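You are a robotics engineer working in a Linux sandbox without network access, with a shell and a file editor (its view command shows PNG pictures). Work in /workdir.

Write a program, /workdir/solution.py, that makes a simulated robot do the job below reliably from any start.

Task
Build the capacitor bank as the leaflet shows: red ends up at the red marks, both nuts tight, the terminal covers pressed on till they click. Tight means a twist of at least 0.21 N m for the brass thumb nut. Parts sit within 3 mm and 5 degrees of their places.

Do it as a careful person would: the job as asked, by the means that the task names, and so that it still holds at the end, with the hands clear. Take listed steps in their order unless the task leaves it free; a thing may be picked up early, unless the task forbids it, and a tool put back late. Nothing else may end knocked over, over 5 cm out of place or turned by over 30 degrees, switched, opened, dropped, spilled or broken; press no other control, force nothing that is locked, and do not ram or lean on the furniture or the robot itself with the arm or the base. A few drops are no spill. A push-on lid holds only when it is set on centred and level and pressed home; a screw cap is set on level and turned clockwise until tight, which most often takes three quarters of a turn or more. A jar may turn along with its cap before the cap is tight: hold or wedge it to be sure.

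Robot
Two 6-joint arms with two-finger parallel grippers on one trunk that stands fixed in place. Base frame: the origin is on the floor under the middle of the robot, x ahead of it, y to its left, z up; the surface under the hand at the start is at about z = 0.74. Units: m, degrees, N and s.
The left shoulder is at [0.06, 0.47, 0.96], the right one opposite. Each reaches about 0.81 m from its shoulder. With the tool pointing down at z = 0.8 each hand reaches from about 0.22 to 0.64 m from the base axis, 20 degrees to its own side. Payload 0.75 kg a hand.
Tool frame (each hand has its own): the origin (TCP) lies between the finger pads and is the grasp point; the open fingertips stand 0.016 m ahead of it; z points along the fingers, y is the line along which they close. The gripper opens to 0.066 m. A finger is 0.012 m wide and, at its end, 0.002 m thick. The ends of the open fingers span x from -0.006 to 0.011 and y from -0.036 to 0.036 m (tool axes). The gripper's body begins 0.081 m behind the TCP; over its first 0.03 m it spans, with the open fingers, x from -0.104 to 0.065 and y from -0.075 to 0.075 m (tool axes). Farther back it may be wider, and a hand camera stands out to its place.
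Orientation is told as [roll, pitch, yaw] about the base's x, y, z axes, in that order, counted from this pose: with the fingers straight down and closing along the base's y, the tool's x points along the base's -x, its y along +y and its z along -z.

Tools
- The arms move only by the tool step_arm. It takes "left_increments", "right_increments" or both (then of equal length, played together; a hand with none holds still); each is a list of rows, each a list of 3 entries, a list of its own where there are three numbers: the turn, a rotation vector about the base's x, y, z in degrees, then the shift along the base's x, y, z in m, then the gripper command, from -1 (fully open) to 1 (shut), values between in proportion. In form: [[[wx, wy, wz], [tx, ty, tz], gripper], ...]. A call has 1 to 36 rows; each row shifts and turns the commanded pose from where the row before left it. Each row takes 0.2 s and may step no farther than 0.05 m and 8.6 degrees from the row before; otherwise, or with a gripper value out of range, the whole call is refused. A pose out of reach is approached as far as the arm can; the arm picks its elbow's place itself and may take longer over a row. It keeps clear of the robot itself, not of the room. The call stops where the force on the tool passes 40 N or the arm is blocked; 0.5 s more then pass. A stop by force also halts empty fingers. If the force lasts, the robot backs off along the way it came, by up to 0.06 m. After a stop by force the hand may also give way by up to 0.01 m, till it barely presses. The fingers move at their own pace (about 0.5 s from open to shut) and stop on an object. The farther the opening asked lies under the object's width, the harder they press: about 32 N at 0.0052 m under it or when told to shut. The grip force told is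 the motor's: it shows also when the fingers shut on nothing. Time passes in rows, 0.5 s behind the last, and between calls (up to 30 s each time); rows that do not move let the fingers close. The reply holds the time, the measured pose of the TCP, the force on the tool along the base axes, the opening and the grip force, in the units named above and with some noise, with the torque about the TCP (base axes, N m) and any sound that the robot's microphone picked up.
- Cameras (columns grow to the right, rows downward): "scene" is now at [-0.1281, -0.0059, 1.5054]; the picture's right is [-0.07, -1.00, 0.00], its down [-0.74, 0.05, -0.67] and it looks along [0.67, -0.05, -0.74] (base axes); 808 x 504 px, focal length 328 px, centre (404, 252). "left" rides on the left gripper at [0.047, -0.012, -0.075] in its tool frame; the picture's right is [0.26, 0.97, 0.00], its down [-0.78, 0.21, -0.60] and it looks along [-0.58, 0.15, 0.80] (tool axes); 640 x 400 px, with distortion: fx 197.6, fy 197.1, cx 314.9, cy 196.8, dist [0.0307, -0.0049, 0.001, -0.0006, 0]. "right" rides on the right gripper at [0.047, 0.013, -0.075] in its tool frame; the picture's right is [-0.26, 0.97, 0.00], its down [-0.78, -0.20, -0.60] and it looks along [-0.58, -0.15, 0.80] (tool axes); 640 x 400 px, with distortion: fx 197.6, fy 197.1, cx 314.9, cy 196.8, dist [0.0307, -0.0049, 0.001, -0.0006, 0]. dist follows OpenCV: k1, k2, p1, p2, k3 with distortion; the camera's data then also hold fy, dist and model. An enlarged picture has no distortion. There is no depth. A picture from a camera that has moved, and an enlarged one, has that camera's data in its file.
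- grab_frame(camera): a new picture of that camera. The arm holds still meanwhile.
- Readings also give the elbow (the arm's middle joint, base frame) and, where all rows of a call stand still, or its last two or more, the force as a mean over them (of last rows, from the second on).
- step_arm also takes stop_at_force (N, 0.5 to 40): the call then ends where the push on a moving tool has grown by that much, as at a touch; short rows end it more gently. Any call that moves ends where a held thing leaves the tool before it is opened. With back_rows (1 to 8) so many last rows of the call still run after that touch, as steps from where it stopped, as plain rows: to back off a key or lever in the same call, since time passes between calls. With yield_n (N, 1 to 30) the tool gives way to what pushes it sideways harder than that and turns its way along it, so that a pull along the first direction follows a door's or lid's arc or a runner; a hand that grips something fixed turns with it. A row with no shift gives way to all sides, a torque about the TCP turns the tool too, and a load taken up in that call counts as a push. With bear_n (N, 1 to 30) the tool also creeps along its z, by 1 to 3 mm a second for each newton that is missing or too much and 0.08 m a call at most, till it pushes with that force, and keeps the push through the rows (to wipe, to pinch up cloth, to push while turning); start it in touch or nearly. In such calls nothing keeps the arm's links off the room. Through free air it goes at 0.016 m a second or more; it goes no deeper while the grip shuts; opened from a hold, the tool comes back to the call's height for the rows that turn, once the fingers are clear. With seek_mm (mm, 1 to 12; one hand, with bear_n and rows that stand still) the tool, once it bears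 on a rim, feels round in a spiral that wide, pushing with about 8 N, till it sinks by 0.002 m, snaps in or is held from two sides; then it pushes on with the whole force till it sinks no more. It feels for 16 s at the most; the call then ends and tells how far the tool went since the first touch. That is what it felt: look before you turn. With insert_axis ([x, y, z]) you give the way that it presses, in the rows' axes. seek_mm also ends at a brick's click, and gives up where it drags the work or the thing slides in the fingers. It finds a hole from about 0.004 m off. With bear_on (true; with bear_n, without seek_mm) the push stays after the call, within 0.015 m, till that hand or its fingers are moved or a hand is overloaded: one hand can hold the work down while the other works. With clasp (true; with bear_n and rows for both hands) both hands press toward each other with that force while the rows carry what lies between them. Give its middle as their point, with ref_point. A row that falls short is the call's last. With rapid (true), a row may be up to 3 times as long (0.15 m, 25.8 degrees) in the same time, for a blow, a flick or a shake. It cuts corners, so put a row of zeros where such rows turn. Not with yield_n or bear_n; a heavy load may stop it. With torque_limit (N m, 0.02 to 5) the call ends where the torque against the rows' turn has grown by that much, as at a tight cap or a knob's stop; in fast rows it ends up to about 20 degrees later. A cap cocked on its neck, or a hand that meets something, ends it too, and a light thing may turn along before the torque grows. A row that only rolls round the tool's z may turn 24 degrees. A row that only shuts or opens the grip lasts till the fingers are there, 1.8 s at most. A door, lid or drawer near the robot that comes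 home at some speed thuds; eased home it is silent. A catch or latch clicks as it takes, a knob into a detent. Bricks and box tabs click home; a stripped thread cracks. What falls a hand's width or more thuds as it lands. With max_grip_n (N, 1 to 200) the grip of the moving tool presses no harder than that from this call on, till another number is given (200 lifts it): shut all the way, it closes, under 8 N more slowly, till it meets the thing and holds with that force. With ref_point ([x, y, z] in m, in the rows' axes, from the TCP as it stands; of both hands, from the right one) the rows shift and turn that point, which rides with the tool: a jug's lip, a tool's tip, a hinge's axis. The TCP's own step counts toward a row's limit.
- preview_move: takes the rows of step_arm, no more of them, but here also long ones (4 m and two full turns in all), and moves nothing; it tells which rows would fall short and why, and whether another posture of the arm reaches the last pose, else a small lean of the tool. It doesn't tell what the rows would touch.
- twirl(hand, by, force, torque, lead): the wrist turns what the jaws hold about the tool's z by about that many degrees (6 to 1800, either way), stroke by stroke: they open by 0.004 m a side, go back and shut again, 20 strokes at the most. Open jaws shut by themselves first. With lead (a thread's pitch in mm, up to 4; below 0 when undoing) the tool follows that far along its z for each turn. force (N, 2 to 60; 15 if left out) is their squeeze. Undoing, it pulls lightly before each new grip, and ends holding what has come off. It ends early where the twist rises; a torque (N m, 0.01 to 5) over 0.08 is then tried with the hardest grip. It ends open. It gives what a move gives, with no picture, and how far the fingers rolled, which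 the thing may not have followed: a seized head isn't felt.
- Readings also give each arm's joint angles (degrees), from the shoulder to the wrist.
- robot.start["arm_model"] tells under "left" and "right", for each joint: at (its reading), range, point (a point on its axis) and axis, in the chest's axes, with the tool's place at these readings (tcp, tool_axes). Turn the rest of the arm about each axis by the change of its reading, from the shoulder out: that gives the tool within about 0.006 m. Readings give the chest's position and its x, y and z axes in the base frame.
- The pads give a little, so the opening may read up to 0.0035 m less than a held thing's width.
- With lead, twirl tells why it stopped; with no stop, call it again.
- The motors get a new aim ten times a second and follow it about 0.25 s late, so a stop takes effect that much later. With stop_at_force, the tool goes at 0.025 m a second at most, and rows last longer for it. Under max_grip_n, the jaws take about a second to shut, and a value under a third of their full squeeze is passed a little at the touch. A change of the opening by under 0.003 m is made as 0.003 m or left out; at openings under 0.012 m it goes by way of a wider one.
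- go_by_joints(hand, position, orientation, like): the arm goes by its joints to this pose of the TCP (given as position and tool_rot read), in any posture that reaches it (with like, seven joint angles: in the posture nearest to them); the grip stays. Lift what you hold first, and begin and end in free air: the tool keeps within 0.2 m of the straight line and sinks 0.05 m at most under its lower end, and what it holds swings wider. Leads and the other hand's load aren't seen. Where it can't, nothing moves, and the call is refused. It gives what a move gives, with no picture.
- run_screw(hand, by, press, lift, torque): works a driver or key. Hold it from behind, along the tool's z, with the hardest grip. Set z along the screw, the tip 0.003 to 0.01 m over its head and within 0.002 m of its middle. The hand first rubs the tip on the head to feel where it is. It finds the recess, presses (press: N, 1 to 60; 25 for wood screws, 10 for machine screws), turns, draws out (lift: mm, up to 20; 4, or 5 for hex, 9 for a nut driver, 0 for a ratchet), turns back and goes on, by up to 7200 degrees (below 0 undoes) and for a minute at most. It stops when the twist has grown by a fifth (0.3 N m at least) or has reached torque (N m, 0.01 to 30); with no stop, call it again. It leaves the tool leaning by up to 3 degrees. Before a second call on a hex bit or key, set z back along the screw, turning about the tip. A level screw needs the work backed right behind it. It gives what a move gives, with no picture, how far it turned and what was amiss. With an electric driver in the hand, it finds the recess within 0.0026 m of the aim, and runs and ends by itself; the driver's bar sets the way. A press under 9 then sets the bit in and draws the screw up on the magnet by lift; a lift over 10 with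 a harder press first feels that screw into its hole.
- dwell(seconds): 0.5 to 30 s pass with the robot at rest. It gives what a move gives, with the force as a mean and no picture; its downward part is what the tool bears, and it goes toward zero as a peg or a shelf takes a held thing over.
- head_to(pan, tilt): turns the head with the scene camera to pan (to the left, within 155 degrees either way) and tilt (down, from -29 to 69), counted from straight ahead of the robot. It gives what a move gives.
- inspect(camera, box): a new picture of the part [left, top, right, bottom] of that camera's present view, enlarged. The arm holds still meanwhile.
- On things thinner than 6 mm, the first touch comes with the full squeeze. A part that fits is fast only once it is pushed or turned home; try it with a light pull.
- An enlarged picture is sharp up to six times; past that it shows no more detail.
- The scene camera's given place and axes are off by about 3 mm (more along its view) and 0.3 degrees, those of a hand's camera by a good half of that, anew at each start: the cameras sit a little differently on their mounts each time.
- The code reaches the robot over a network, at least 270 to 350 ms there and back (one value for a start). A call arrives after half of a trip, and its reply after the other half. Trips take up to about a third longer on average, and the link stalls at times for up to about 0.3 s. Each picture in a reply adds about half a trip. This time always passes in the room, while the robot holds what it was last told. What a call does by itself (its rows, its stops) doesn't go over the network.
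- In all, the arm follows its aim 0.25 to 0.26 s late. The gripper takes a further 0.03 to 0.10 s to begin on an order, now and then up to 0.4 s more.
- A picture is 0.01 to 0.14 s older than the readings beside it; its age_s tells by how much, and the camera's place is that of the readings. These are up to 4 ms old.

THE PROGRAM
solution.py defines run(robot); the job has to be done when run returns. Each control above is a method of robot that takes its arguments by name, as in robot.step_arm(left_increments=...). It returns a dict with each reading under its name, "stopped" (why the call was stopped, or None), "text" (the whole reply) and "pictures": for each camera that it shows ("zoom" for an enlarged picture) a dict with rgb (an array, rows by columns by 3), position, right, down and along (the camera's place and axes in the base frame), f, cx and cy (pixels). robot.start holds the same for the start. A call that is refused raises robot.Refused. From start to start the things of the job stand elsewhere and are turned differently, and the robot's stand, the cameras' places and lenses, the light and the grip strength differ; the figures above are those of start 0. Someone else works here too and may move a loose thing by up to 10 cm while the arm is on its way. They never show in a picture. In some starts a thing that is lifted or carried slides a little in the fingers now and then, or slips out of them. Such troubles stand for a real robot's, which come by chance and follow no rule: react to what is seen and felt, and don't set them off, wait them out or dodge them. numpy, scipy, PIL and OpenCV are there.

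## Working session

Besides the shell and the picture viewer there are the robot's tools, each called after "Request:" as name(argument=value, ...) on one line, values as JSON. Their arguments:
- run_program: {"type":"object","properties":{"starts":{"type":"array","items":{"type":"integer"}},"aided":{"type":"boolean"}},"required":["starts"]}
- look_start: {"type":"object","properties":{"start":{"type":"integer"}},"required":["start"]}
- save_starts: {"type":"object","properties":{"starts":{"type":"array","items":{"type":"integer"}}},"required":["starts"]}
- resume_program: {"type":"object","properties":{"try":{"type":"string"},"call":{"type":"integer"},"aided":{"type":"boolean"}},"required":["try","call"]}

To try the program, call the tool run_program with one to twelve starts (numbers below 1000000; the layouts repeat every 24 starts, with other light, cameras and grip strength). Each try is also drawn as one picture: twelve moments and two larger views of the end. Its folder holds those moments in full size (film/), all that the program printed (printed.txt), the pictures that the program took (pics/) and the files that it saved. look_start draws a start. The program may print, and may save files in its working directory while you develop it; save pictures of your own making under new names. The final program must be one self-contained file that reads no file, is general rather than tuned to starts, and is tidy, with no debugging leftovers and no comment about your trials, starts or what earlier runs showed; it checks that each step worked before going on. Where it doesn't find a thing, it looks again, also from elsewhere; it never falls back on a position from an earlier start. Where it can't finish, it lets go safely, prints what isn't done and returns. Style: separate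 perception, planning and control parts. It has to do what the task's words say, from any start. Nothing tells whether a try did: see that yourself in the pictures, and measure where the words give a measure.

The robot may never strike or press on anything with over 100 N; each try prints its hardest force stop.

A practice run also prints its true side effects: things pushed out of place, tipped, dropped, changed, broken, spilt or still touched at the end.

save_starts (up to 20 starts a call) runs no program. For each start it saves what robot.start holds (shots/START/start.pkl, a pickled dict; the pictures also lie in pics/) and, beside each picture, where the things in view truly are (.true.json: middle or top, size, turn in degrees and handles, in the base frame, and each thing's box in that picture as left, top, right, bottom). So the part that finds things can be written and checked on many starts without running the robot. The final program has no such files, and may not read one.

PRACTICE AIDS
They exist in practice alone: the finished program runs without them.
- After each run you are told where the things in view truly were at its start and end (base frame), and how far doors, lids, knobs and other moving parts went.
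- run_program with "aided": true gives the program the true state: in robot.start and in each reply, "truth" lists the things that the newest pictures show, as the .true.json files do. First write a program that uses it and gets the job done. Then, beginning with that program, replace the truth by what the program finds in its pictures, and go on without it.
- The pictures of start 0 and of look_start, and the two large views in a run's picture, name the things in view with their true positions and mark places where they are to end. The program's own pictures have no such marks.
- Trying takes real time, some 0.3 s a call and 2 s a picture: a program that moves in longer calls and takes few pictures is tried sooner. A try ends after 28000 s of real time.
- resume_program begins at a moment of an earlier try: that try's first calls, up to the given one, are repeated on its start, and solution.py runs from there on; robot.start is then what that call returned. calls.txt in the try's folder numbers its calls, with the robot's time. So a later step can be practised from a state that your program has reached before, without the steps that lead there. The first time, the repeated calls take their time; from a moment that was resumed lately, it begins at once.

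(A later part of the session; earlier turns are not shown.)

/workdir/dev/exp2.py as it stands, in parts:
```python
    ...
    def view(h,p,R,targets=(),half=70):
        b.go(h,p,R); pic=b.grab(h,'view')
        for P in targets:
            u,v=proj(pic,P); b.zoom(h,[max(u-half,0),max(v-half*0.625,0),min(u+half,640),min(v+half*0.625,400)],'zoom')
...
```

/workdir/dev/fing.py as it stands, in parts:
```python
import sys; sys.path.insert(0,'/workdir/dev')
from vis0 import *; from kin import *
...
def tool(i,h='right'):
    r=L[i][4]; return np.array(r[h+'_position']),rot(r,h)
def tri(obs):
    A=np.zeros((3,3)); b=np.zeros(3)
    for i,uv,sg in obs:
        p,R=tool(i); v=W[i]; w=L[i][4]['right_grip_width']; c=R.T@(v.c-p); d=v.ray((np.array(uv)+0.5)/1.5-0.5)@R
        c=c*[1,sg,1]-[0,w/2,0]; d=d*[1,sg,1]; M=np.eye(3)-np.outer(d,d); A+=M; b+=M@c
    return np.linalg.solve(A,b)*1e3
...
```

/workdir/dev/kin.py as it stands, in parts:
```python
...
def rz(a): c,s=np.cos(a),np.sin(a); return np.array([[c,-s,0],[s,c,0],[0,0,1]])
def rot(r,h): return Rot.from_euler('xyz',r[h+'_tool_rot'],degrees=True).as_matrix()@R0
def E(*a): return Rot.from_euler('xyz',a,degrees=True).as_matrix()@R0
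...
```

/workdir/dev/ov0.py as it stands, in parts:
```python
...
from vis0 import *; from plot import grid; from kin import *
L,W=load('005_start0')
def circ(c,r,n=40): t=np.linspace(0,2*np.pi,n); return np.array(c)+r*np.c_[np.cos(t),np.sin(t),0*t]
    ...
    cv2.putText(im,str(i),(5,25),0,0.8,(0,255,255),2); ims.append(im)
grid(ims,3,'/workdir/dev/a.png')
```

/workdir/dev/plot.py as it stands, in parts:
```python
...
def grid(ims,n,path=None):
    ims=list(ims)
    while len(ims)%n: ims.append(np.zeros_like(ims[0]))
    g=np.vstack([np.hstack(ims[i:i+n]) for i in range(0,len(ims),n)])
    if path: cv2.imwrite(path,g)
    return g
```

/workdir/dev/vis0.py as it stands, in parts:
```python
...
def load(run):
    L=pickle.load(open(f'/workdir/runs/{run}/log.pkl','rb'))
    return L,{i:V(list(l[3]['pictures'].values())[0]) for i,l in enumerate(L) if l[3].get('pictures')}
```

```bash
cd /workdir; cat > dev/src/00_head.py <<'EOF'
"""Builds the capacitor bank of the leaflet with two arms.

The file has five parts: geometry, the shapes of the parts, perception, planning and control.
Lengths are in metres and angles in radians, except in the shape tables, which are in millimetres.
"""
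import itertools

import cv2
import numpy as np
from scipy.spatial import ConvexHull
from scipy.spatial.transform import Rotation

cv2.setNumThreads(1)

# ======================================================================================
# Geometry
# ======================================================================================

MM = 1e-3
DEG = np.pi / 180
X, Y, Z = np.eye(3)


def unit(v):
    v = np.asarray(v, float)
    return v / np.maximum(np.linalg.norm(v, axis=-1, keepdims=True), 1e-12)


def size(v):
    return float(np.linalg.norm(v))


def turn(rotvec):
    return Rotation.from_rotvec(rotvec).as_matrix()


def rotvec(R):
    return Rotation.from_matrix(R).as_rotvec()


def swing(a, b):
    """The least rotation that takes direction a to direction b."""
    axis = np.cross(a, b)
    if size(axis) < 1e-9:
        axis = np.cross(a, X if abs(unit(a)[0]) < 0.9 else Y) * 1e-9
    return turn(unit(axis) * np.arctan2(size(axis), np.dot(a, b)))


def angle(a, b):
    return float(np.arctan2(size(np.cross(a, b)), np.dot(a, b)))


def pose(p=(0, 0, 0), R=None):
    T = np.eye(4)
    T[:3, 3] = p
    if R is not None:
        T[:3, :3] = R
    return T


def inverse(T):
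    return pose(-T[:3, :3].T @ T[:3, 3], T[:3, :3].T)


def carry(T, points):
    return np.asarray(points) @ T[:3, :3].T + T[:3, 3]


def shifted(T, shift):
    return pose(T[:3, 3] + shift, T[:3, :3])


def turned(T, R, pivot):
    return pose(pivot + R @ (T[:3, 3] - pivot), R @ T[:3, :3])


def nudged(T, twist):
    """T after a twist: a shift, then a rotation vector about T's origin, both in base axes."""
    return pose(T[:3, 3] + twist[:3], turn(twist[3:]) @ T[:3, :3])


def twist_between(A, B):
    return np.r_[B[:3, 3] - A[:3, 3], rotvec(B[:3, :3] @ A[:3, :3].T)]


def slack(shift_mm, turn_deg, axes=None):
    """How far a pose may be off, as columns of twists (one standard deviation each)."""
    spread = np.r_[np.ones(3) * shift_mm * MM, np.ones(3) * turn_deg * DEG]
    basis = np.kron(np.eye(2), np.eye(3) if axes is None else axes) * spread
    return basis[:, spread > 0]


EOF
cat > dev/src/10_shapes.py <<'EOF'
# ======================================================================================
# Shapes of the parts (millimetres)
# ======================================================================================

# The colour qualities by which an edge is told from its background.
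PALE, DARK, RED, BLUE, GREEN, BRASS, STEEL = range(7)
NONE = -1


class Drum:
    """An upright solid cylinder."""

    def __init__(self, x, y, radius, low, high):
        self.centre = np.array([x, y]) * MM
        self.radius, self.low, self.high = radius * MM, low * MM, high * MM

    def blocks(self, start, ray):
        flat, run = start[:, :2] - self.centre, ray[:, :2]
        a, b = (run * run).sum(1) + 1e-15, (flat * run).sum(1)
        root = b * b - a * ((flat * flat).sum(1) - self.radius ** 2)
        half = np.sqrt(np.maximum(root, 0))
        rise = np.where(np.abs(ray[:, 2]) < 1e-9, 1e-9, ray[:, 2])
        ends = (np.array([[self.low], [self.high]]) - start[:, 2]) / rise
        enter = np.maximum(np.maximum((-b - half) / a, ends.min(0)), 0)
        leave = np.minimum(np.minimum((-b + half) / a, ends.max(0)), 1)
        return (root > 0) & (enter < leave)

    def distance(self, points):
        side = np.linalg.norm(points[..., :2] - self.centre, axis=-1) - self.radius
        end = np.maximum(self.low - points[..., 2], points[..., 2] - self.high)
        return np.hypot(np.maximum(side, 0), np.maximum(end, 0)) + np.minimum(np.maximum(side, end), 0)


class Hull:
    """A convex solid, which may have upright round holes (x, y, radius)."""

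    def __init__(self, corners, holes=(), margin=0.0):
        self.corners = np.array(corners, float) * MM
        self.planes = np.unique(ConvexHull(self.corners).equations.round(7), axis=0)
        self.planes[:, 3] -= margin * MM
        self.holes = np.array(holes, float).reshape(-1, 3) * MM

    def blocks(self, start, ray):
        height = start @ self.planes[:, :3].T + self.planes[:, 3]
        rate = ray @ self.planes[:, :3].T
        at = -height / np.where(np.abs(rate) < 1e-12, 1e-12, rate)
        enter = np.where(rate <= -1e-12, at, 0).max(1).clip(0)
        leave = np.where(rate > -1e-12, at, 1).min(1).clip(None, 1)
        hit = enter < leave
        for x, y, radius in self.holes:
            ends = [start[:, :2] + t[:, None] * ray[:, :2] - (x, y) for t in (enter, leave)]
            hit &= np.linalg.norm(ends, axis=2).max(0) > radius
        return hit

    def distance(self, points):
        return (points @ self.planes[:, :3].T + self.planes[:, 3]).max(-1)


def box(xs, ys, zs, holes=(), margin=0.0):
    return Hull(list(itertools.product(xs, ys, zs)), holes, margin)


def rectangle(x, y, half_x, half_y, corner=0.0, step=3.0):
    """Samples of an outline: places, outward normals and lengths."""
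    rows = []
    for normal in np.array([[1.0, 0], [0, 1], [-1, 0], [0, -1]]):
        along = np.array([-normal[1], normal[0]])
        out, half = (half_x, half_y - corner) if normal[0] else (half_y, half_x - corner)
        count = max(1, round(2 * half / step))
        for s in (np.arange(count) + 0.5) / count * 2 - 1:
            rows.append([*((x, y) + normal * out + along * s * half), *normal, 2 * half / count])
        if corner:
            slant = unit(normal + along)
            rows.append([*((x, y) + normal * (out - corner) + along * half + slant * corner), *slant, corner])
    return np.array(rows)


def circle(x, y, radius, step=3.0, hole=False):
    count = max(16, round(2 * np.pi * radius / step))
    around = np.arange(count) * 2 * np.pi / count
    radial = np.c_[np.cos(around), np.sin(around)]
    return np.c_[(x, y) + radius * radial, -radial if hole else radial, np.full(count, 2 * np.pi * radius / count)]


class Shape:
    """The edges, round flanks and solids of a part, in its own frame."""

    def __init__(self):
        self.edges = np.zeros((0, 22))
        self.flanks = []
        self.solids = []

    def add_edge(self, outline, z, first, second, crease=NONE):
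        """An edge between two faces, each given as (normal, way into the face, tint).

        The directions are (outward, upward) pairs. Where both faces show, the first has more of the crease's tint.
        """
        count = len(outline)
        out = np.c_[outline[:, 2:4], np.zeros(count)]
        directions = [d[0] * out + d[1] * Z for face in (first, second) for d in face[:2]]
        rows = np.c_[outline[:, :2] * MM, np.full(count, z * MM), np.cross(Z, out), np.hstack(directions),
                     np.tile([first[2], second[2], crease], (count, 1)), outline[:, 4] * MM]
        self.edges = np.vstack([self.edges, rows])

    def add_paint(self, outline, z, tint):
        self.add_edge(outline, z, ((0, 1), (-1, 0), tint), ((0, 1), (1, 0), NONE), tint)

    def add_plate(self, half_x, half_y, corner, low, high, tint, holes=(), step=3.0, crease=PALE, foot=None):
        foot = tint if foot is None else foot
        for outline in [rectangle(0, 0, half_x, half_y, corner, step)] + [circle(*h, step, True) for h in holes]:
            self.add_edge(outline, high, ((0, 1), (-1, 0), tint), ((1, 0), (0, -1), foot), crease)
            self.add_edge(outline, low, ((0, -1), (-1, 0), tint), ((1, 0), (0, 1), foot))
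        self.solids.append(box((-half_x, half_x), (-half_y, half_y), (low, high), holes))
        return self

    def add_lathe(self, profile, y=0.0, step=3.0):
        """A round body. The profile runs upward as (radius, z, tint of the face that begins there)."""
        faces = []
        for (r0, z0, tint), (r1, z1, _) in zip(profile, profile[1:]):
            run = unit([r1 - r0, z1 - z0])
            faces.append(((run[1], -run[0]), run, tint))
            if z1 > z0:
                self.solids.append(Drum(0, y, min(r0, r1), z0, z1))
            if r0 == r1 and z1 - z0 > 2.5 and tint != NONE:
                self.flanks.append((y * MM, r0 * MM, z0 * MM, z1 * MM, tint, step * MM))
        for (radius, z, _), below, above in zip(profile[1:], faces, faces[1:]):
            pair = sorted([(below[0], -below[1], below[2]), above], key=lambda face: TELLING.index(face[2]))
            crease = pair[0][2] if pair[0][2] != pair[1][2] else NONE
            self.add_edge(circle(0, y, radius, step), z, *pair, crease)
        return self

    def outline(self, eye):
        """The edges that face a camera at eye: places, tangents, ways into the part, tints and lengths."""
        e = self.edges
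        sight = unit(eye - e[:, :3])
        first, second = (e[:, 6:9] * sight).sum(1), (e[:, 12:15] * sight).sum(1)
        tint = np.where(first > 0, np.where(second > 0, e[:, 20], e[:, 18]), np.where(second > 0, e[:, 19], NONE))
        inward = np.where((first > 0)[:, None], e[:, 9:12], e[:, 15:18])
        lift = unit(e[:, 6:9] + e[:, 12:15])
        rows = [np.c_[e[:, :6], inward, lift, tint, e[:, 21]][(tint != NONE) & (np.maximum(first, second) > 0.12)]]
        for y, radius, low, high, tint, step in self.flanks:
            away = eye[:2] - (0, y)
            if size(away) > radius * 1.05:
                count = max(2, round((high - low) / step))
                for side in (-1, 1):
                    around = np.arctan2(away[1], away[0]) + side * np.arccos(radius / size(away))
                    out = np.array([np.cos(around), np.sin(around), 0])
                    row = np.tile(np.r_[radius * out + y * Y, Z, -out, out, tint, (high - low) / count], (count, 1))
                    row[:, 2] = low + (np.arange(count) + 0.5) / count * (high - low)
                    rows.append(row)
        return np.vstack(rows)


TELLING = [BLUE, RED, GREEN, BRASS, DARK, STEEL, PALE, NONE]   # of two tints that meet, the earlier tells more

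EOF
cat > dev/src/20_vision.py <<'EOF'
# ======================================================================================
# Perception: fitting shapes to pictures
# ======================================================================================

class Body:
    """A thing with a shape and a believed pose in the base frame."""

    def __init__(self, shape, T, kind=""):
        self.shape, self.T, self.kind = shape, T, kind

    @property
    def p(self):
        return self.T[:3, 3]

    @property
    def axis(self):
        return self.T[:3, 2]


def tints(rgb):
    """The colour qualities of white-balanced pixels (0 to 1), in the order of their numbers."""
    r, g, b = rgb[..., 0], rgb[..., 1], rgb[..., 2]
    warm = np.minimum(r, g)
    low, high = np.minimum(warm, b), np.maximum(np.maximum(r, g), b)
    scale = 1 / (high + 0.06)
    light = 0.45 * np.log(high + 0.04)
    return np.stack([0.45 * np.log(low + 0.04), -light,
                     np.maximum((r - np.maximum(g, b)) * scale - 0.15, 0),
                     np.maximum((b - np.maximum(r, g)) * scale, 0),
                     np.maximum((g - np.maximum(r, b)) * scale, 0) * 2,
                     np.maximum((warm - b - 2 * np.maximum(g - r, 0)) * scale, 0) * 1.2,
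                     light], -1)


class View:
    """A picture. Its camera sits at mount in the frame T, which is the hand for a hand's camera."""

    def __init__(self, picture, T, mount, white=(1, 1, 1)):
        self.rgb = picture["rgb"].astype(np.float32) / (255 * np.array(white, np.float32))
        self.focal = np.array([picture["f"], picture.get("fy", picture["f"])])
        self.centre = np.array([picture["cx"], picture["cy"]]) - 0.5
        self.bend = picture.get("dist")
        self.T, self.mount = T, mount
        self.screens = []   # bodies that only hide others

    @property
    def camera(self):
        return self.T @ self.mount

    def project(self, points):
        """Pixels of points; those behind or far beside the camera come out far off the picture."""
        local = carry(inverse(self.camera), points)
        flat = local[..., :2] / np.maximum(local[..., 2:], 1e-4)
        if self.bend is not None:
            k1, k2, p1, p2, _ = self.bend
            a, b = flat[..., 0], flat[..., 1]
            square = np.minimum(a * a + b * b, 5.0)
            flat = flat * (1 + k1 * square + k2 * square ** 2)[..., None] + np.stack(
                [2 * p1 * a * b + p2 * (square + 2 * a * a), p1 * (square + 2 * b * b) + 2 * p2 * a * b], -1
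            ) * (square < 5.0)[..., None]
        return np.where(local[..., 2:] > 1e-3, flat * self.focal + self.centre, -1e4)

    def rays(self, pixels):
        flat = (np.array(pixels, float) - self.centre) / self.focal
        if self.bend is not None:
            flat = cv2.undistortPoints(flat.reshape(-1, 1, 2), np.eye(3), np.array(self.bend)).reshape(flat.shape)
        return unit(np.concatenate([flat, np.ones_like(flat[..., :1])], -1) @ self.camera[:3, :3].T)

    def on_level(self, pixels, z):
        rays, eye = self.rays(pixels), self.camera[:3, 3]
        return eye + rays * (z - eye[2]) / rays[..., 2:]

    def inside(self, pixels, border=3):
        return ((pixels > border) & (pixels < np.array(self.rgb.shape[1::-1]) - 1 - border)).all(-1)

    def sample(self, pixels):
        pixels = pixels.astype(np.float32)
        return cv2.remap(self.rgb, pixels[..., 0], pixels[..., 1], cv2.INTER_LINEAR, borderMode=cv2.BORDER_REPLICATE)

    def hidden(self, points, bodies):
        covered = np.zeros(len(points), bool)
        for body in list(bodies) + self.screens:
            back = inverse(body.T)
            open_ones = np.flatnonzero(~covered)
            start = carry(back, points[open_ones])
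            ray = carry(back, self.camera[:3, 3]) - start
            for solid in body.shape.solids:
                covered[open_ones[solid.blocks(start, ray)]] = True
        return covered


class Trace:
    """The edges of some bodies that should show in a view."""

    def __init__(self, view, bodies, others=()):
        self.view, self.bodies = view, bodies
        eye = view.camera[:3, 3]
        rows = [body.shape.outline(carry(inverse(body.T), eye)) for body in bodies]
        self.owner = np.repeat(np.arange(len(bodies)), [len(r) for r in rows])
        self.rows = np.vstack(rows)
        self.update()
        self.keep(view.inside(self.pixels) & (self.weight > 0.02))
        lifted = self.points + 0.5 * MM * (self.world[:, 3] + unit(eye - self.points))
        self.keep(~view.hidden(lifted, list(bodies) + [b for b in others if b not in bodies]))

    def keep(self, chosen):
        self.rows, self.owner = self.rows[chosen], self.owner[chosen]
        self.update()

    def update(self):
        """Projects the edges anew from the present poses."""
        poses = np.array([body.T for body in self.bodies])[self.owner]
        self.world = np.einsum("nij,nkj->nki", poses[:, :3, :3], self.rows[:, :12].reshape(-1, 4, 3))
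        self.points = self.world[:, 0] + poses[:, :3, 3]
        self.tint = self.rows[:, 12].astype(int)
        self.pixels = self.view.project(self.points)
        along, inward = (self.view.project(self.points + 1e-4 * self.world[:, k]) - self.pixels for k in (1, 2))
        self.normal = unit(along[:, ::-1] * (1, -1))
        self.normal *= np.where((self.normal * inward).sum(1) < 0, -1, 1)[:, None]
        self.weight = np.minimum(np.linalg.norm(along, axis=1) / 1e-4 * self.rows[:, 13] / 5, 1.5)

    def motion(self, thing):
        """How the pixels move with a twist of a body or of the view (rows by 2 by 6)."""
        camera = self.view.camera
        local = carry(inverse(camera), self.points)
        per_shift = (camera[:3, :2].T[None] - (local[:, :2] / local[:, 2:])[:, :, None] * camera[:3, 2]) \
            * (self.view.focal[0] / local[:, 2])[:, None, None]
        rates = np.concatenate([per_shift, np.cross((self.points - thing.T[:3, 3])[:, None], per_shift)], 2)
        if thing is self.view:
            return -rates
        return rates * np.array([body is thing for body in self.bodies])[self.owner][:, None, None]

    def match(self, reach):
        """Looks for each edge along its normal. Gives the offsets in pixels and how sure each is (0 to 1)."""
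        if not len(self.rows):
            return np.zeros(0), np.zeros(0)
        stride = 0.5 if reach < 5 else 1.0
        pad, near = int(2 / stride), int(1 / stride)
        steps = np.arange(-round(reach / stride) - pad, round(reach / stride) + pad + 1) * stride
        line = self.pixels[:, None] + steps[:, None] * self.normal[:, None]
        aside = 1.1 * (self.normal[:, ::-1] * (1, -1))[:, None]
        colours = sum(self.view.sample(line + k * aside) for k in (-1, 0, 1)) / 3
        quality = np.take_along_axis(tints(colours), self.tint[:, None, None], 2)[..., 0]
        count, span = len(steps) - 2 * pad, int(np.ceil(1.5 / stride))

        def change(values, offset, width):
            return values[:, pad + offset + width:][:, :count] - values[:, pad + offset - width:][:, :count]

        rise = change(quality, 0, span)
        rise = np.where((self.tint == STEEL)[:, None], np.abs(rise), rise)
        before, here, after = (np.linalg.norm(change(colours, k, near), axis=2) for k in (-1, 0, 1))
        sure = np.clip((rise - 0.02) / 0.13, 0, 1) * ((here >= before) & (here >= after) & (here > 0.025))
        offsets = steps[pad:-pad]
        best = np.argmax(sure * (1 + np.clip(rise, 0, 0.6)) * np.exp(-(offsets / reach) ** 2), 1)
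        before, here, after, sure = (a[np.arange(len(best)), best] for a in (before, here, after, sure))
        fine = 0.5 * (before - after) / np.minimum(before - 2 * here + after, -1e-6)
        return offsets[best] + stride * np.clip(fine, -0.5, 0.5), sure

    def support(self, body=None, tolerance=1.2):
        """The share of the edges that the picture bears out, and how much edge is in sight."""
        offsets, sure = self.match(2.5)
        weight = self.weight * np.array([body in (None, b) for b in self.bodies])[self.owner]
        seen = (np.abs(offsets) < tolerance) * np.minimum(2 * sure, 1)
        return float(weight @ seen / max(weight.sum(), 1e-6)), float(weight.sum())


def refine(views, bodies, free, others=(), reaches=(6, 3, 2), priors=None):
    """Moves the free things ({view or body: slack}) till the bodies' edges lie on those in the pictures.

    The slack counts from the pose in priors, or else from the present one. Gives the traces and, for each free
    thing, the covariance of its twist.
    """
    origin = {thing: (priors or {}).get(thing, thing.T) for thing in free}
    ends = np.cumsum([0] + [basis.shape[1] for basis in free.values()])
    part = {thing: slice(a, b) for thing, a, b in zip(free, ends, ends[1:])}
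    x = np.concatenate([np.linalg.lstsq(basis, twist_between(origin[thing], thing.T), rcond=None)[0]
                        for thing, basis in free.items()])
    for number, reach in enumerate(reaches):
        if number in (0, len(reaches) - 1):
            traces = [Trace(view, bodies, others) for view in views]
        for _ in range(2):
            rates, offsets, weights = [], [], []
            for trace in traces:
                offset, sure = trace.match(reach)
                rates.append(np.hstack([np.einsum("ni,nij->nj", trace.normal, trace.motion(thing)) @ basis
                                        for thing, basis in free.items()]))
                offsets.append(offset)
                weights.append(sure * trace.weight / 0.45 ** 2)
            rates, offsets, weights = np.vstack(rates), np.concatenate(offsets), np.concatenate(weights)
            step = np.zeros(len(x))
            for width in np.array([0.6, 0.4, 0.25, 0.25]) * reach:
                robust = weights / (1 + ((offsets - rates @ step) / width) ** 2) ** 2
                firmness = rates.T @ (rates * robust[:, None]) + np.eye(len(x))
                step = np.linalg.solve(firmness, rates.T @ (robust * offsets) - x)
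            x = x + step
            for thing, basis in free.items():
                thing.T = nudged(origin[thing], basis @ x[part[thing]])
            for trace in traces:
                trace.update()
    spread = np.linalg.inv(firmness)
    return traces, {thing: basis @ spread[part[thing], part[thing]] @ basis.T for thing, basis in free.items()}


def edge_distances(view, window, keys, shrink):
    """For each key (tint * 8 + direction): the distance from each pixel of the window to such an edge."""
    (left, top), (right, bottom) = window
    patch = cv2.resize(view.rgb[top:bottom, left:right], None, fx=1 / shrink, fy=1 / shrink,
                       interpolation=cv2.INTER_AREA)
    qualities = tints(cv2.GaussianBlur(patch, (0, 0), 0.8))
    maps = np.zeros((len(keys),) + patch.shape[:2], np.float32)
    for tint in set(keys // 8):
        dx, dy = (cv2.Sobel(qualities[..., tint] * 1000, cv2.CV_32F, a, 1 - a) for a in (1, 0))
        rows, columns = np.nonzero(cv2.Canny(dx.astype(np.int16), dy.astype(np.int16), 200, 330, L2gradient=True))
        heading = np.arctan2(dy[rows, columns], dx[rows, columns])
        for index in np.flatnonzero(keys // 8 == tint):
            agree = np.cos(heading - keys[index] % 8 * np.pi / 4)
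            chosen = (np.abs(agree) if tint == STEEL else agree) > 0.78
            clear = np.ones(patch.shape[:2], np.uint8)
            clear[rows[chosen], columns[chosen]] = 0
            maps[index] = np.minimum(cv2.distanceTransform(clear, cv2.DIST_L2, 3), 100) * shrink
    return maps


def search(view, bodies, thing, basis, others=(), count=1200):
    """Moves one thing (the view or a body), within its slack, to where the edges fit best."""
    trace = Trace(view, bodies, others)
    if len(trace.rows) < 8:
        return
    dice = np.random.default_rng(0)
    if len(trace.rows) > 220:
        trace.keep(dice.choice(len(trace.rows), 220, replace=False, p=trace.weight / trace.weight.sum()))
        trace.weight = np.ones(220)
    rates = trace.motion(thing) @ basis
    metric = np.einsum("nij,nik->jk", rates, rates) / len(rates)
    spread = np.sqrt(np.trace(metric))
    if spread < 1.5:
        return
    limit = np.array(view.rgb.shape[1::-1])
    window = np.clip([trace.pixels.min(0) - 3 * spread - 8, trace.pixels.max(0) + 3 * spread + 8], 0, limit).astype(int)
    direction = np.round(np.arctan2(trace.normal[:, 1], trace.normal[:, 0]) / (np.pi / 4)).astype(int) % 8
    keys, layer = np.unique(trace.tint * 8 + direction, return_inverse=True)
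    shrink = 2 if np.prod(window[1] - window[0]) > 90000 else 1
    maps = edge_distances(view, window, keys, shrink)
    weight = trace.weight / trace.weight.sum()
    flat_rates = rates.reshape(-1, basis.shape[1]).T.astype(np.float32) / shrink
    base = ((trace.pixels - window[0] + 0.5) / shrink).astype(np.float32)

    def cost(tries, cap):
        at = (base + (tries.astype(np.float32) @ flat_rates).reshape(len(tries), -1, 2)).astype(np.int32)
        far = maps[layer, at[..., 1].clip(0, maps.shape[1] - 1), at[..., 0].clip(0, maps.shape[2] - 1)]
        return np.minimum(far / cap, 1) @ weight + 0.004 * (tries ** 2).sum(1)

    tries = dice.normal(size=(count, basis.shape[1])) * dice.uniform(0.3, 1.6, (count, 1))
    for cap in np.geomspace(max(0.7 * spread, 3.0), 2.5, 7):
        best = tries[np.argsort(cost(tries, cap))[:24]]
        stride = np.linalg.cholesky(np.linalg.inv(np.eye(len(metric)) * 4 + metric / (0.25 * cap) ** 2))
        steps = dice.normal(size=(count // 2, len(metric))) * dice.uniform(0.3, 1.5, (count // 2, 1))
        tries = np.vstack([best, best[dice.integers(24, size=count // 2)] + steps @ stride.T])
    thing.T = nudged(thing.T, basis @ tries[np.argmin(cost(tries, 2.5))])


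def locate(view, bodies, thing, basis, others=(), also=None):
    """Searches for the pose of one thing and refines it, along with the things in also ({thing: slack})."""
    priors = {thing: thing.T}
    search(view, bodies, thing, basis, others)
    (trace,), spreads = refine([view], bodies, {thing: basis, **(also or {})}, others, priors=priors)
    return trace, spreads[thing]


EOF
cat > dev/parts0.py <<'EOF'
D=dict(hx=37.5,hy=204,hb=-8,mx=33,ml=8.2,mw=1.65,px=24.8,py=183.5,pa=8.3,pb=16.5,post=183,sr=8,sz=57,pr=4,pz=107,
  cr=23,cb=25,cl=37,cc=1.5,br=12.5,bz=38.5,tr=5.5,tz=44.5,
  lx=12,ly=39,lh=6.5,lt=2.5,lp=26,sx=29,sy=198,sh=23.5,sp=4.65,st=3,bx=17,bh=10.3,bt=5,
  fr=14,fz=4,kr=8,kz=17,nr=3,nz=33,vr=10,vz=22,vc=1.5,ur=14,uz=11,uh=4)
def shapes(D):
    class d: pass
    d.__dict__; [setattr(d,k,v) for k,v in D.items()]
    S={}
    h=Shape().add_plate(d.hx,d.hy,5,d.hb,0,DARK,step=8,crease=NONE,foot=NONE)
    for sx in (-1,1):
        for sy in (-1,1): h.add_paint(rectangle(sx*d.px,sy*d.py,d.pa,d.pb),0,RED if sy>0 else PALE)
        for k in range(6):
            y=130-52*k; o=rectangle(sx*d.mx,y,d.mw,d.ml,step=2)
            if k%2==0:
                o=o[np.abs(o[:,1]-y)>2.5]; h.add_paint(o,0,RED)
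                o=rectangle(sx*d.mx,y,4.5,d.mw,step=1.5); h.add_paint(o[np.abs(o[:,0]-sx*d.mx)>2.5],0,RED)
            else: h.add_paint(o,0,PALE)
            h.solids.append(box((sx*21,sx*28),(y-11,y+11),(0,15)))
        h.add_lathe([(d.sr,0,DARK),(d.sr,d.sz,DARK),(d.pr,d.sz,STEEL),(d.pr,d.pz-1,STEEL),(d.pr-1,d.pz,STEEL),(0,d.pz,NONE)],y=sx*d.post)
    S['holder']=h
    def end(t): return [(d.cr,d.cl-d.cc,t),(d.cr-d.cc,d.cl,t),(d.br,d.cl,STEEL),(d.br,d.bz,STEEL),(d.tr,d.bz,STEEL),(d.tr,d.tz-1,STEEL),(d.tr-1,d.tz,STEEL),(0,d.tz,NONE)]
    up=[(d.cr,d.cb,RED)]+end(RED); w=[(d.cr,d.cb,PALE)]+end(PALE)
    low=[(r,-z,t) for (r,z,_),t in zip(w[::-1],[x[2] for x in w[-2::-1]]+[BLUE])]
    S['cell']=Shape().add_lathe(low+up)
    S['link']=Shape().add_plate(d.lx,d.ly,3,-d.lt,d.lt,PALE,[(0,s*d.lp,d.lh) for s in(-1,1)],foot=NONE)
    S['spacer']=Shape().add_plate(d.sx,d.sy,4,-d.st,d.st,PALE,[(0,130-52*k,d.sh) for k in range(6)]+[(0,s*d.post,d.sp) for s in(-1,1)],step=5,foot=NONE)
    S['bar']=Shape().add_plate(d.bx,d.sy,4,-d.bt,d.bt,GREEN,[(0,s*130,d.bh) for s in(-1,1)]+[(0,s*d.post,d.sp) for s in(-1,1)],step=5)
    for n,t in (('red terminal',RED),('white terminal',PALE)):
        S[n]=Shape().add_lathe([(0,0,BRASS),(d.fr,0,BRASS),(d.fr,d.fz,BRASS),(d.kr,d.fz,t),(d.kr,d.kz-1,t),(d.kr-1,d.kz,t),(d.nr,d.kz,BRASS),(d.nr,d.nz-0.8,BRASS),(d.nr-0.8,d.nz,BRASS),(0,d.nz,NONE)],step=2)
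    for n,t in (('red cover',RED),('black cover',DARK)):
        S[n]=Shape().add_lathe([(0,0,t),(d.vr,0,t),(d.vr,d.vz-d.vc,t),(d.vr-d.vc,d.vz,t),(0,d.vz,NONE)],step=2)
    S['nut']=Shape().add_lathe([(0,0,BRASS),(d.ur,0,BRASS),(d.ur,d.uz,BRASS),(d.uh,d.uz,STEEL),(0,d.uz,NONE)],step=2)
    return S
def finger_bodies(T,w):
    out=[]
    for sg in(-1,1):
        P=[[(6,1.5,20),(-5,1.5,20),(6,4,20),(-5,4,20),(18,8,-36),(21,19.5,-38),(-33,11,-54),(-33,26,-54),(20,9,-59),(20,26,-59)],
           [(x,y,z) for x,z in[(17,-36),(23.5,-43),(25,-51),(22.5,-57),(0,-57)] for y in(9,26)],
           [(x,y,z) for x in(-23,20) for y in(9,26) for z in(-57,-90)]]
        s=Shape(); s.solids=[Hull(np.array(p)*[1,sg,1],margin=1.0) for p in P]
        out.append(Body(s,T@pose([0,sg*w/2,0])))
    return out
EOF
cat > dev/tools.py <<'EOF'
import pickle, json, sys, glob, time
sys.path.insert(0,'/workdir/dev')
from plot import grid, panel
np.set_printoptions(precision=2,suppress=True,linewidth=200)
def load_log(run): return pickle.load(open(f'/workdir/runs/{run}/log.pkl','rb'))
def cam_pose(p): return pose(p['position'],Rotation.from_matrix(np.array([p['right'],p['down'],p['along']]).T).as_matrix())
def read_pose(r,h): return pose(r[h+'_position'],Rotation.from_euler('xyz',r[h+'_tool_rot'],degrees=True).as_matrix()@np.diag([-1.,1,-1]))
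def draw(tr,k=1.0,label='',gamma=0.8,crop=False):
    v=tr.view; im=(255*np.clip(v.rgb,0,1)[:,:,::-1]**gamma).astype(np.uint8); o=np.zeros(2)
    if crop and len(tr.pixels):
        lo=tr.pixels.min(0)-15; hi=tr.pixels.max(0)+15; c=(lo+hi)/2; hw=max((hi-lo)[0],(hi-lo)[1]*1.6)/2; k=320/hw; o=c-[hw,hw/1.6]
    sz=(640,400) if crop else (int(im.shape[1]*k),int(im.shape[0]*k))
    im=cv2.warpAffine(im,np.array([[k,0,-o[0]*k],[0,k,-o[1]*k]]),sz,flags=cv2.INTER_CUBIC)
    off,sure=tr.match(2.5)
    for p,n,a,s in zip(tr.pixels,tr.normal,off,sure):
        c=(0,255,0) if s>0.2 and abs(a)<1.2 else (255,0,255); q=(p-o)*k; t=n[::-1]*(1,-1)*1.5
        cv2.line(im,tuple(np.round((q-t)*8).astype(int)),tuple(np.round((q+t)*8).astype(int)),c,1,cv2.LINE_AA,3)
    cv2.putText(im,label,(5,im.shape[0]-8),0,0.55,(0,255,255),1,cv2.LINE_AA)
    return im
def truth(start):
    T={}
    for c in ['scene','left','right']:
        for x in json.load(open(f'/workdir/shots/{start}/pics/000_{c}.true.json'))['things']: T[(x['name'],tuple(x['centre']))]=x
    return list(T.values())
EOF
cat > dev/cal0.py <<'EOF'
for f in ['src/00_head','src/10_shapes','src/20_vision','parts0','tools']: exec(open(f'/workdir/dev/{f}.py').read())
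S=shapes(D)
def world(start,H):
    B=[Body(S['holder'],pose(H[:3],turn(Z*H[3]*DEG)),'holder')]
    for x in truth(start):
        c=np.array(x['centre']); n=x['name']; yaw=turn(Z*(x['yaw']+90)*DEG)
        if n=='link bar': B.append(Body(S['link'],pose([c[0],c[1],0.7565],yaw),'link'))
        if n=='cell spacer': B.append(Body(S['spacer'],pose(c,yaw),'spacer'))
        if n=='clamp bar': B.append(Body(S['bar'],pose(c,yaw),'bar'))
        if n in('red terminal','white terminal'): B.append(Body(S[n],pose([c[0],c[1],0.74]),n))
        if n=='red terminal cover': B.append(Body(S['red cover'],pose([c[0],c[1],0.74]),'red cover'))
        if n=='capacitor cell' and x['tilt']==180: B.append(Body(S['cell'],pose(c,turn(X*np.pi)),'cell'))
    return B
def mkview(l):
    p=list(l[3]['pictures'].values())[0]; h=l[2]['camera']; C=cam_pose(p)
    if h=='scene': return View(p,C,np.eye(4))
    T=read_pose(l[4],h); v=View(p,T,inverse(T)@C); v.screens=finger_bodies(T,l[4][h+'_grip_width']); v.read=T; v.hand=h; v.w=l[4][h+'_grip_width']; return v
if __name__=='__main__':
    L=load_log('005_start0'); B=world(0,[0.474,-0.131,0.751,0]); ims=[]
    for i in (15,19,22,25,28,35,38,57,60,63,66,75):
        v=mkview(L[i]); t=time.time(); tr,sp=locate(v,B,v,slack(5,3))
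        d=twist_between(v.read,v.T); R=v.read[:3,:3]
        print(i,'%.2fs'%(time.time()-t),d[:3]*1e3,R.T@d[3:]/DEG,np.round(tr.support(),2),np.sqrt(np.diag(sp))*np.repeat([1e3,57],3))
        ims.append(draw(tr,label=str(i)))
    grid(ims,3,'/workdir/dev/a.png')
EOF
python3 dev/cal0.py
```

```text
15 0.11s [ 2.25 -0.66 -4.57] [-0.71  0.    3.96] [  0.83 546.02] [0.21 0.25 0.22 0.06 0.08 0.03]
19 0.10s [ 1.54 -2.71 -4.7 ] [-0.81 -0.44  4.03] [  0.76 543.06] [0.09 0.17 0.13 0.05 0.05 0.03]
22 0.10s [ 2.16 -3.37 -4.77] [-0.31 -0.77  4.11] [  0.78 657.53] [0.08 0.14 0.11 0.03 0.04 0.02]
25 0.10s [ 3.03 -3.16 -4.77] [-0.12 -1.    4.  ] [  0.74 571.42] [0.16 0.25 0.2  0.06 0.07 0.04]
28 0.09s [-0.09 -4.62 -4.01] [-0.48  0.58  3.91] [  0.85 756.41] [0.09 0.14 0.09 0.03 0.04 0.03]
35 0.09s [ 0.14 -0.62 -0.51] [-0.97 -0.11  3.82] [  0.82 650.89] [0.17 0.12 0.12 0.04 0.07 0.02]
38 0.06s [-0.28 -1.79  0.16] [-0.64 -0.16  4.24] [  0.88 441.13] [0.16 0.13 0.11 0.06 0.09 0.04]
57 0.10s [-3.06 -5.12 -1.97] [0.23 0.81 4.05] [  0.72 607.88] [0.08 0.06 0.07 0.04 0.03 0.03]
60 0.11s [-2.54 -3.55 -2.4 ] [-0.06  0.61  4.07] [  0.78 549.35] [0.12 0.11 0.17 0.03 0.04 0.03]
63 0.10s [ 1.    5.55 -1.96] [ 0.28  2.38 -1.16] [  0.76 344.89] [0.19 0.26 0.23 0.07 0.05 0.04]
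66 0.12s [ 2.21  7.13 -1.19] [ 1.65  1.97 -1.42] [  0.7  735.26] [0.06 0.08 0.04 0.02 0.02 0.02]
75 0.12s [ 5.81  8.13 -3.57] [ 0.89  1.38 -2.68] [  0.68 682.48] [0.16 0.14 0.08 0.03 0.04 0.03]
```

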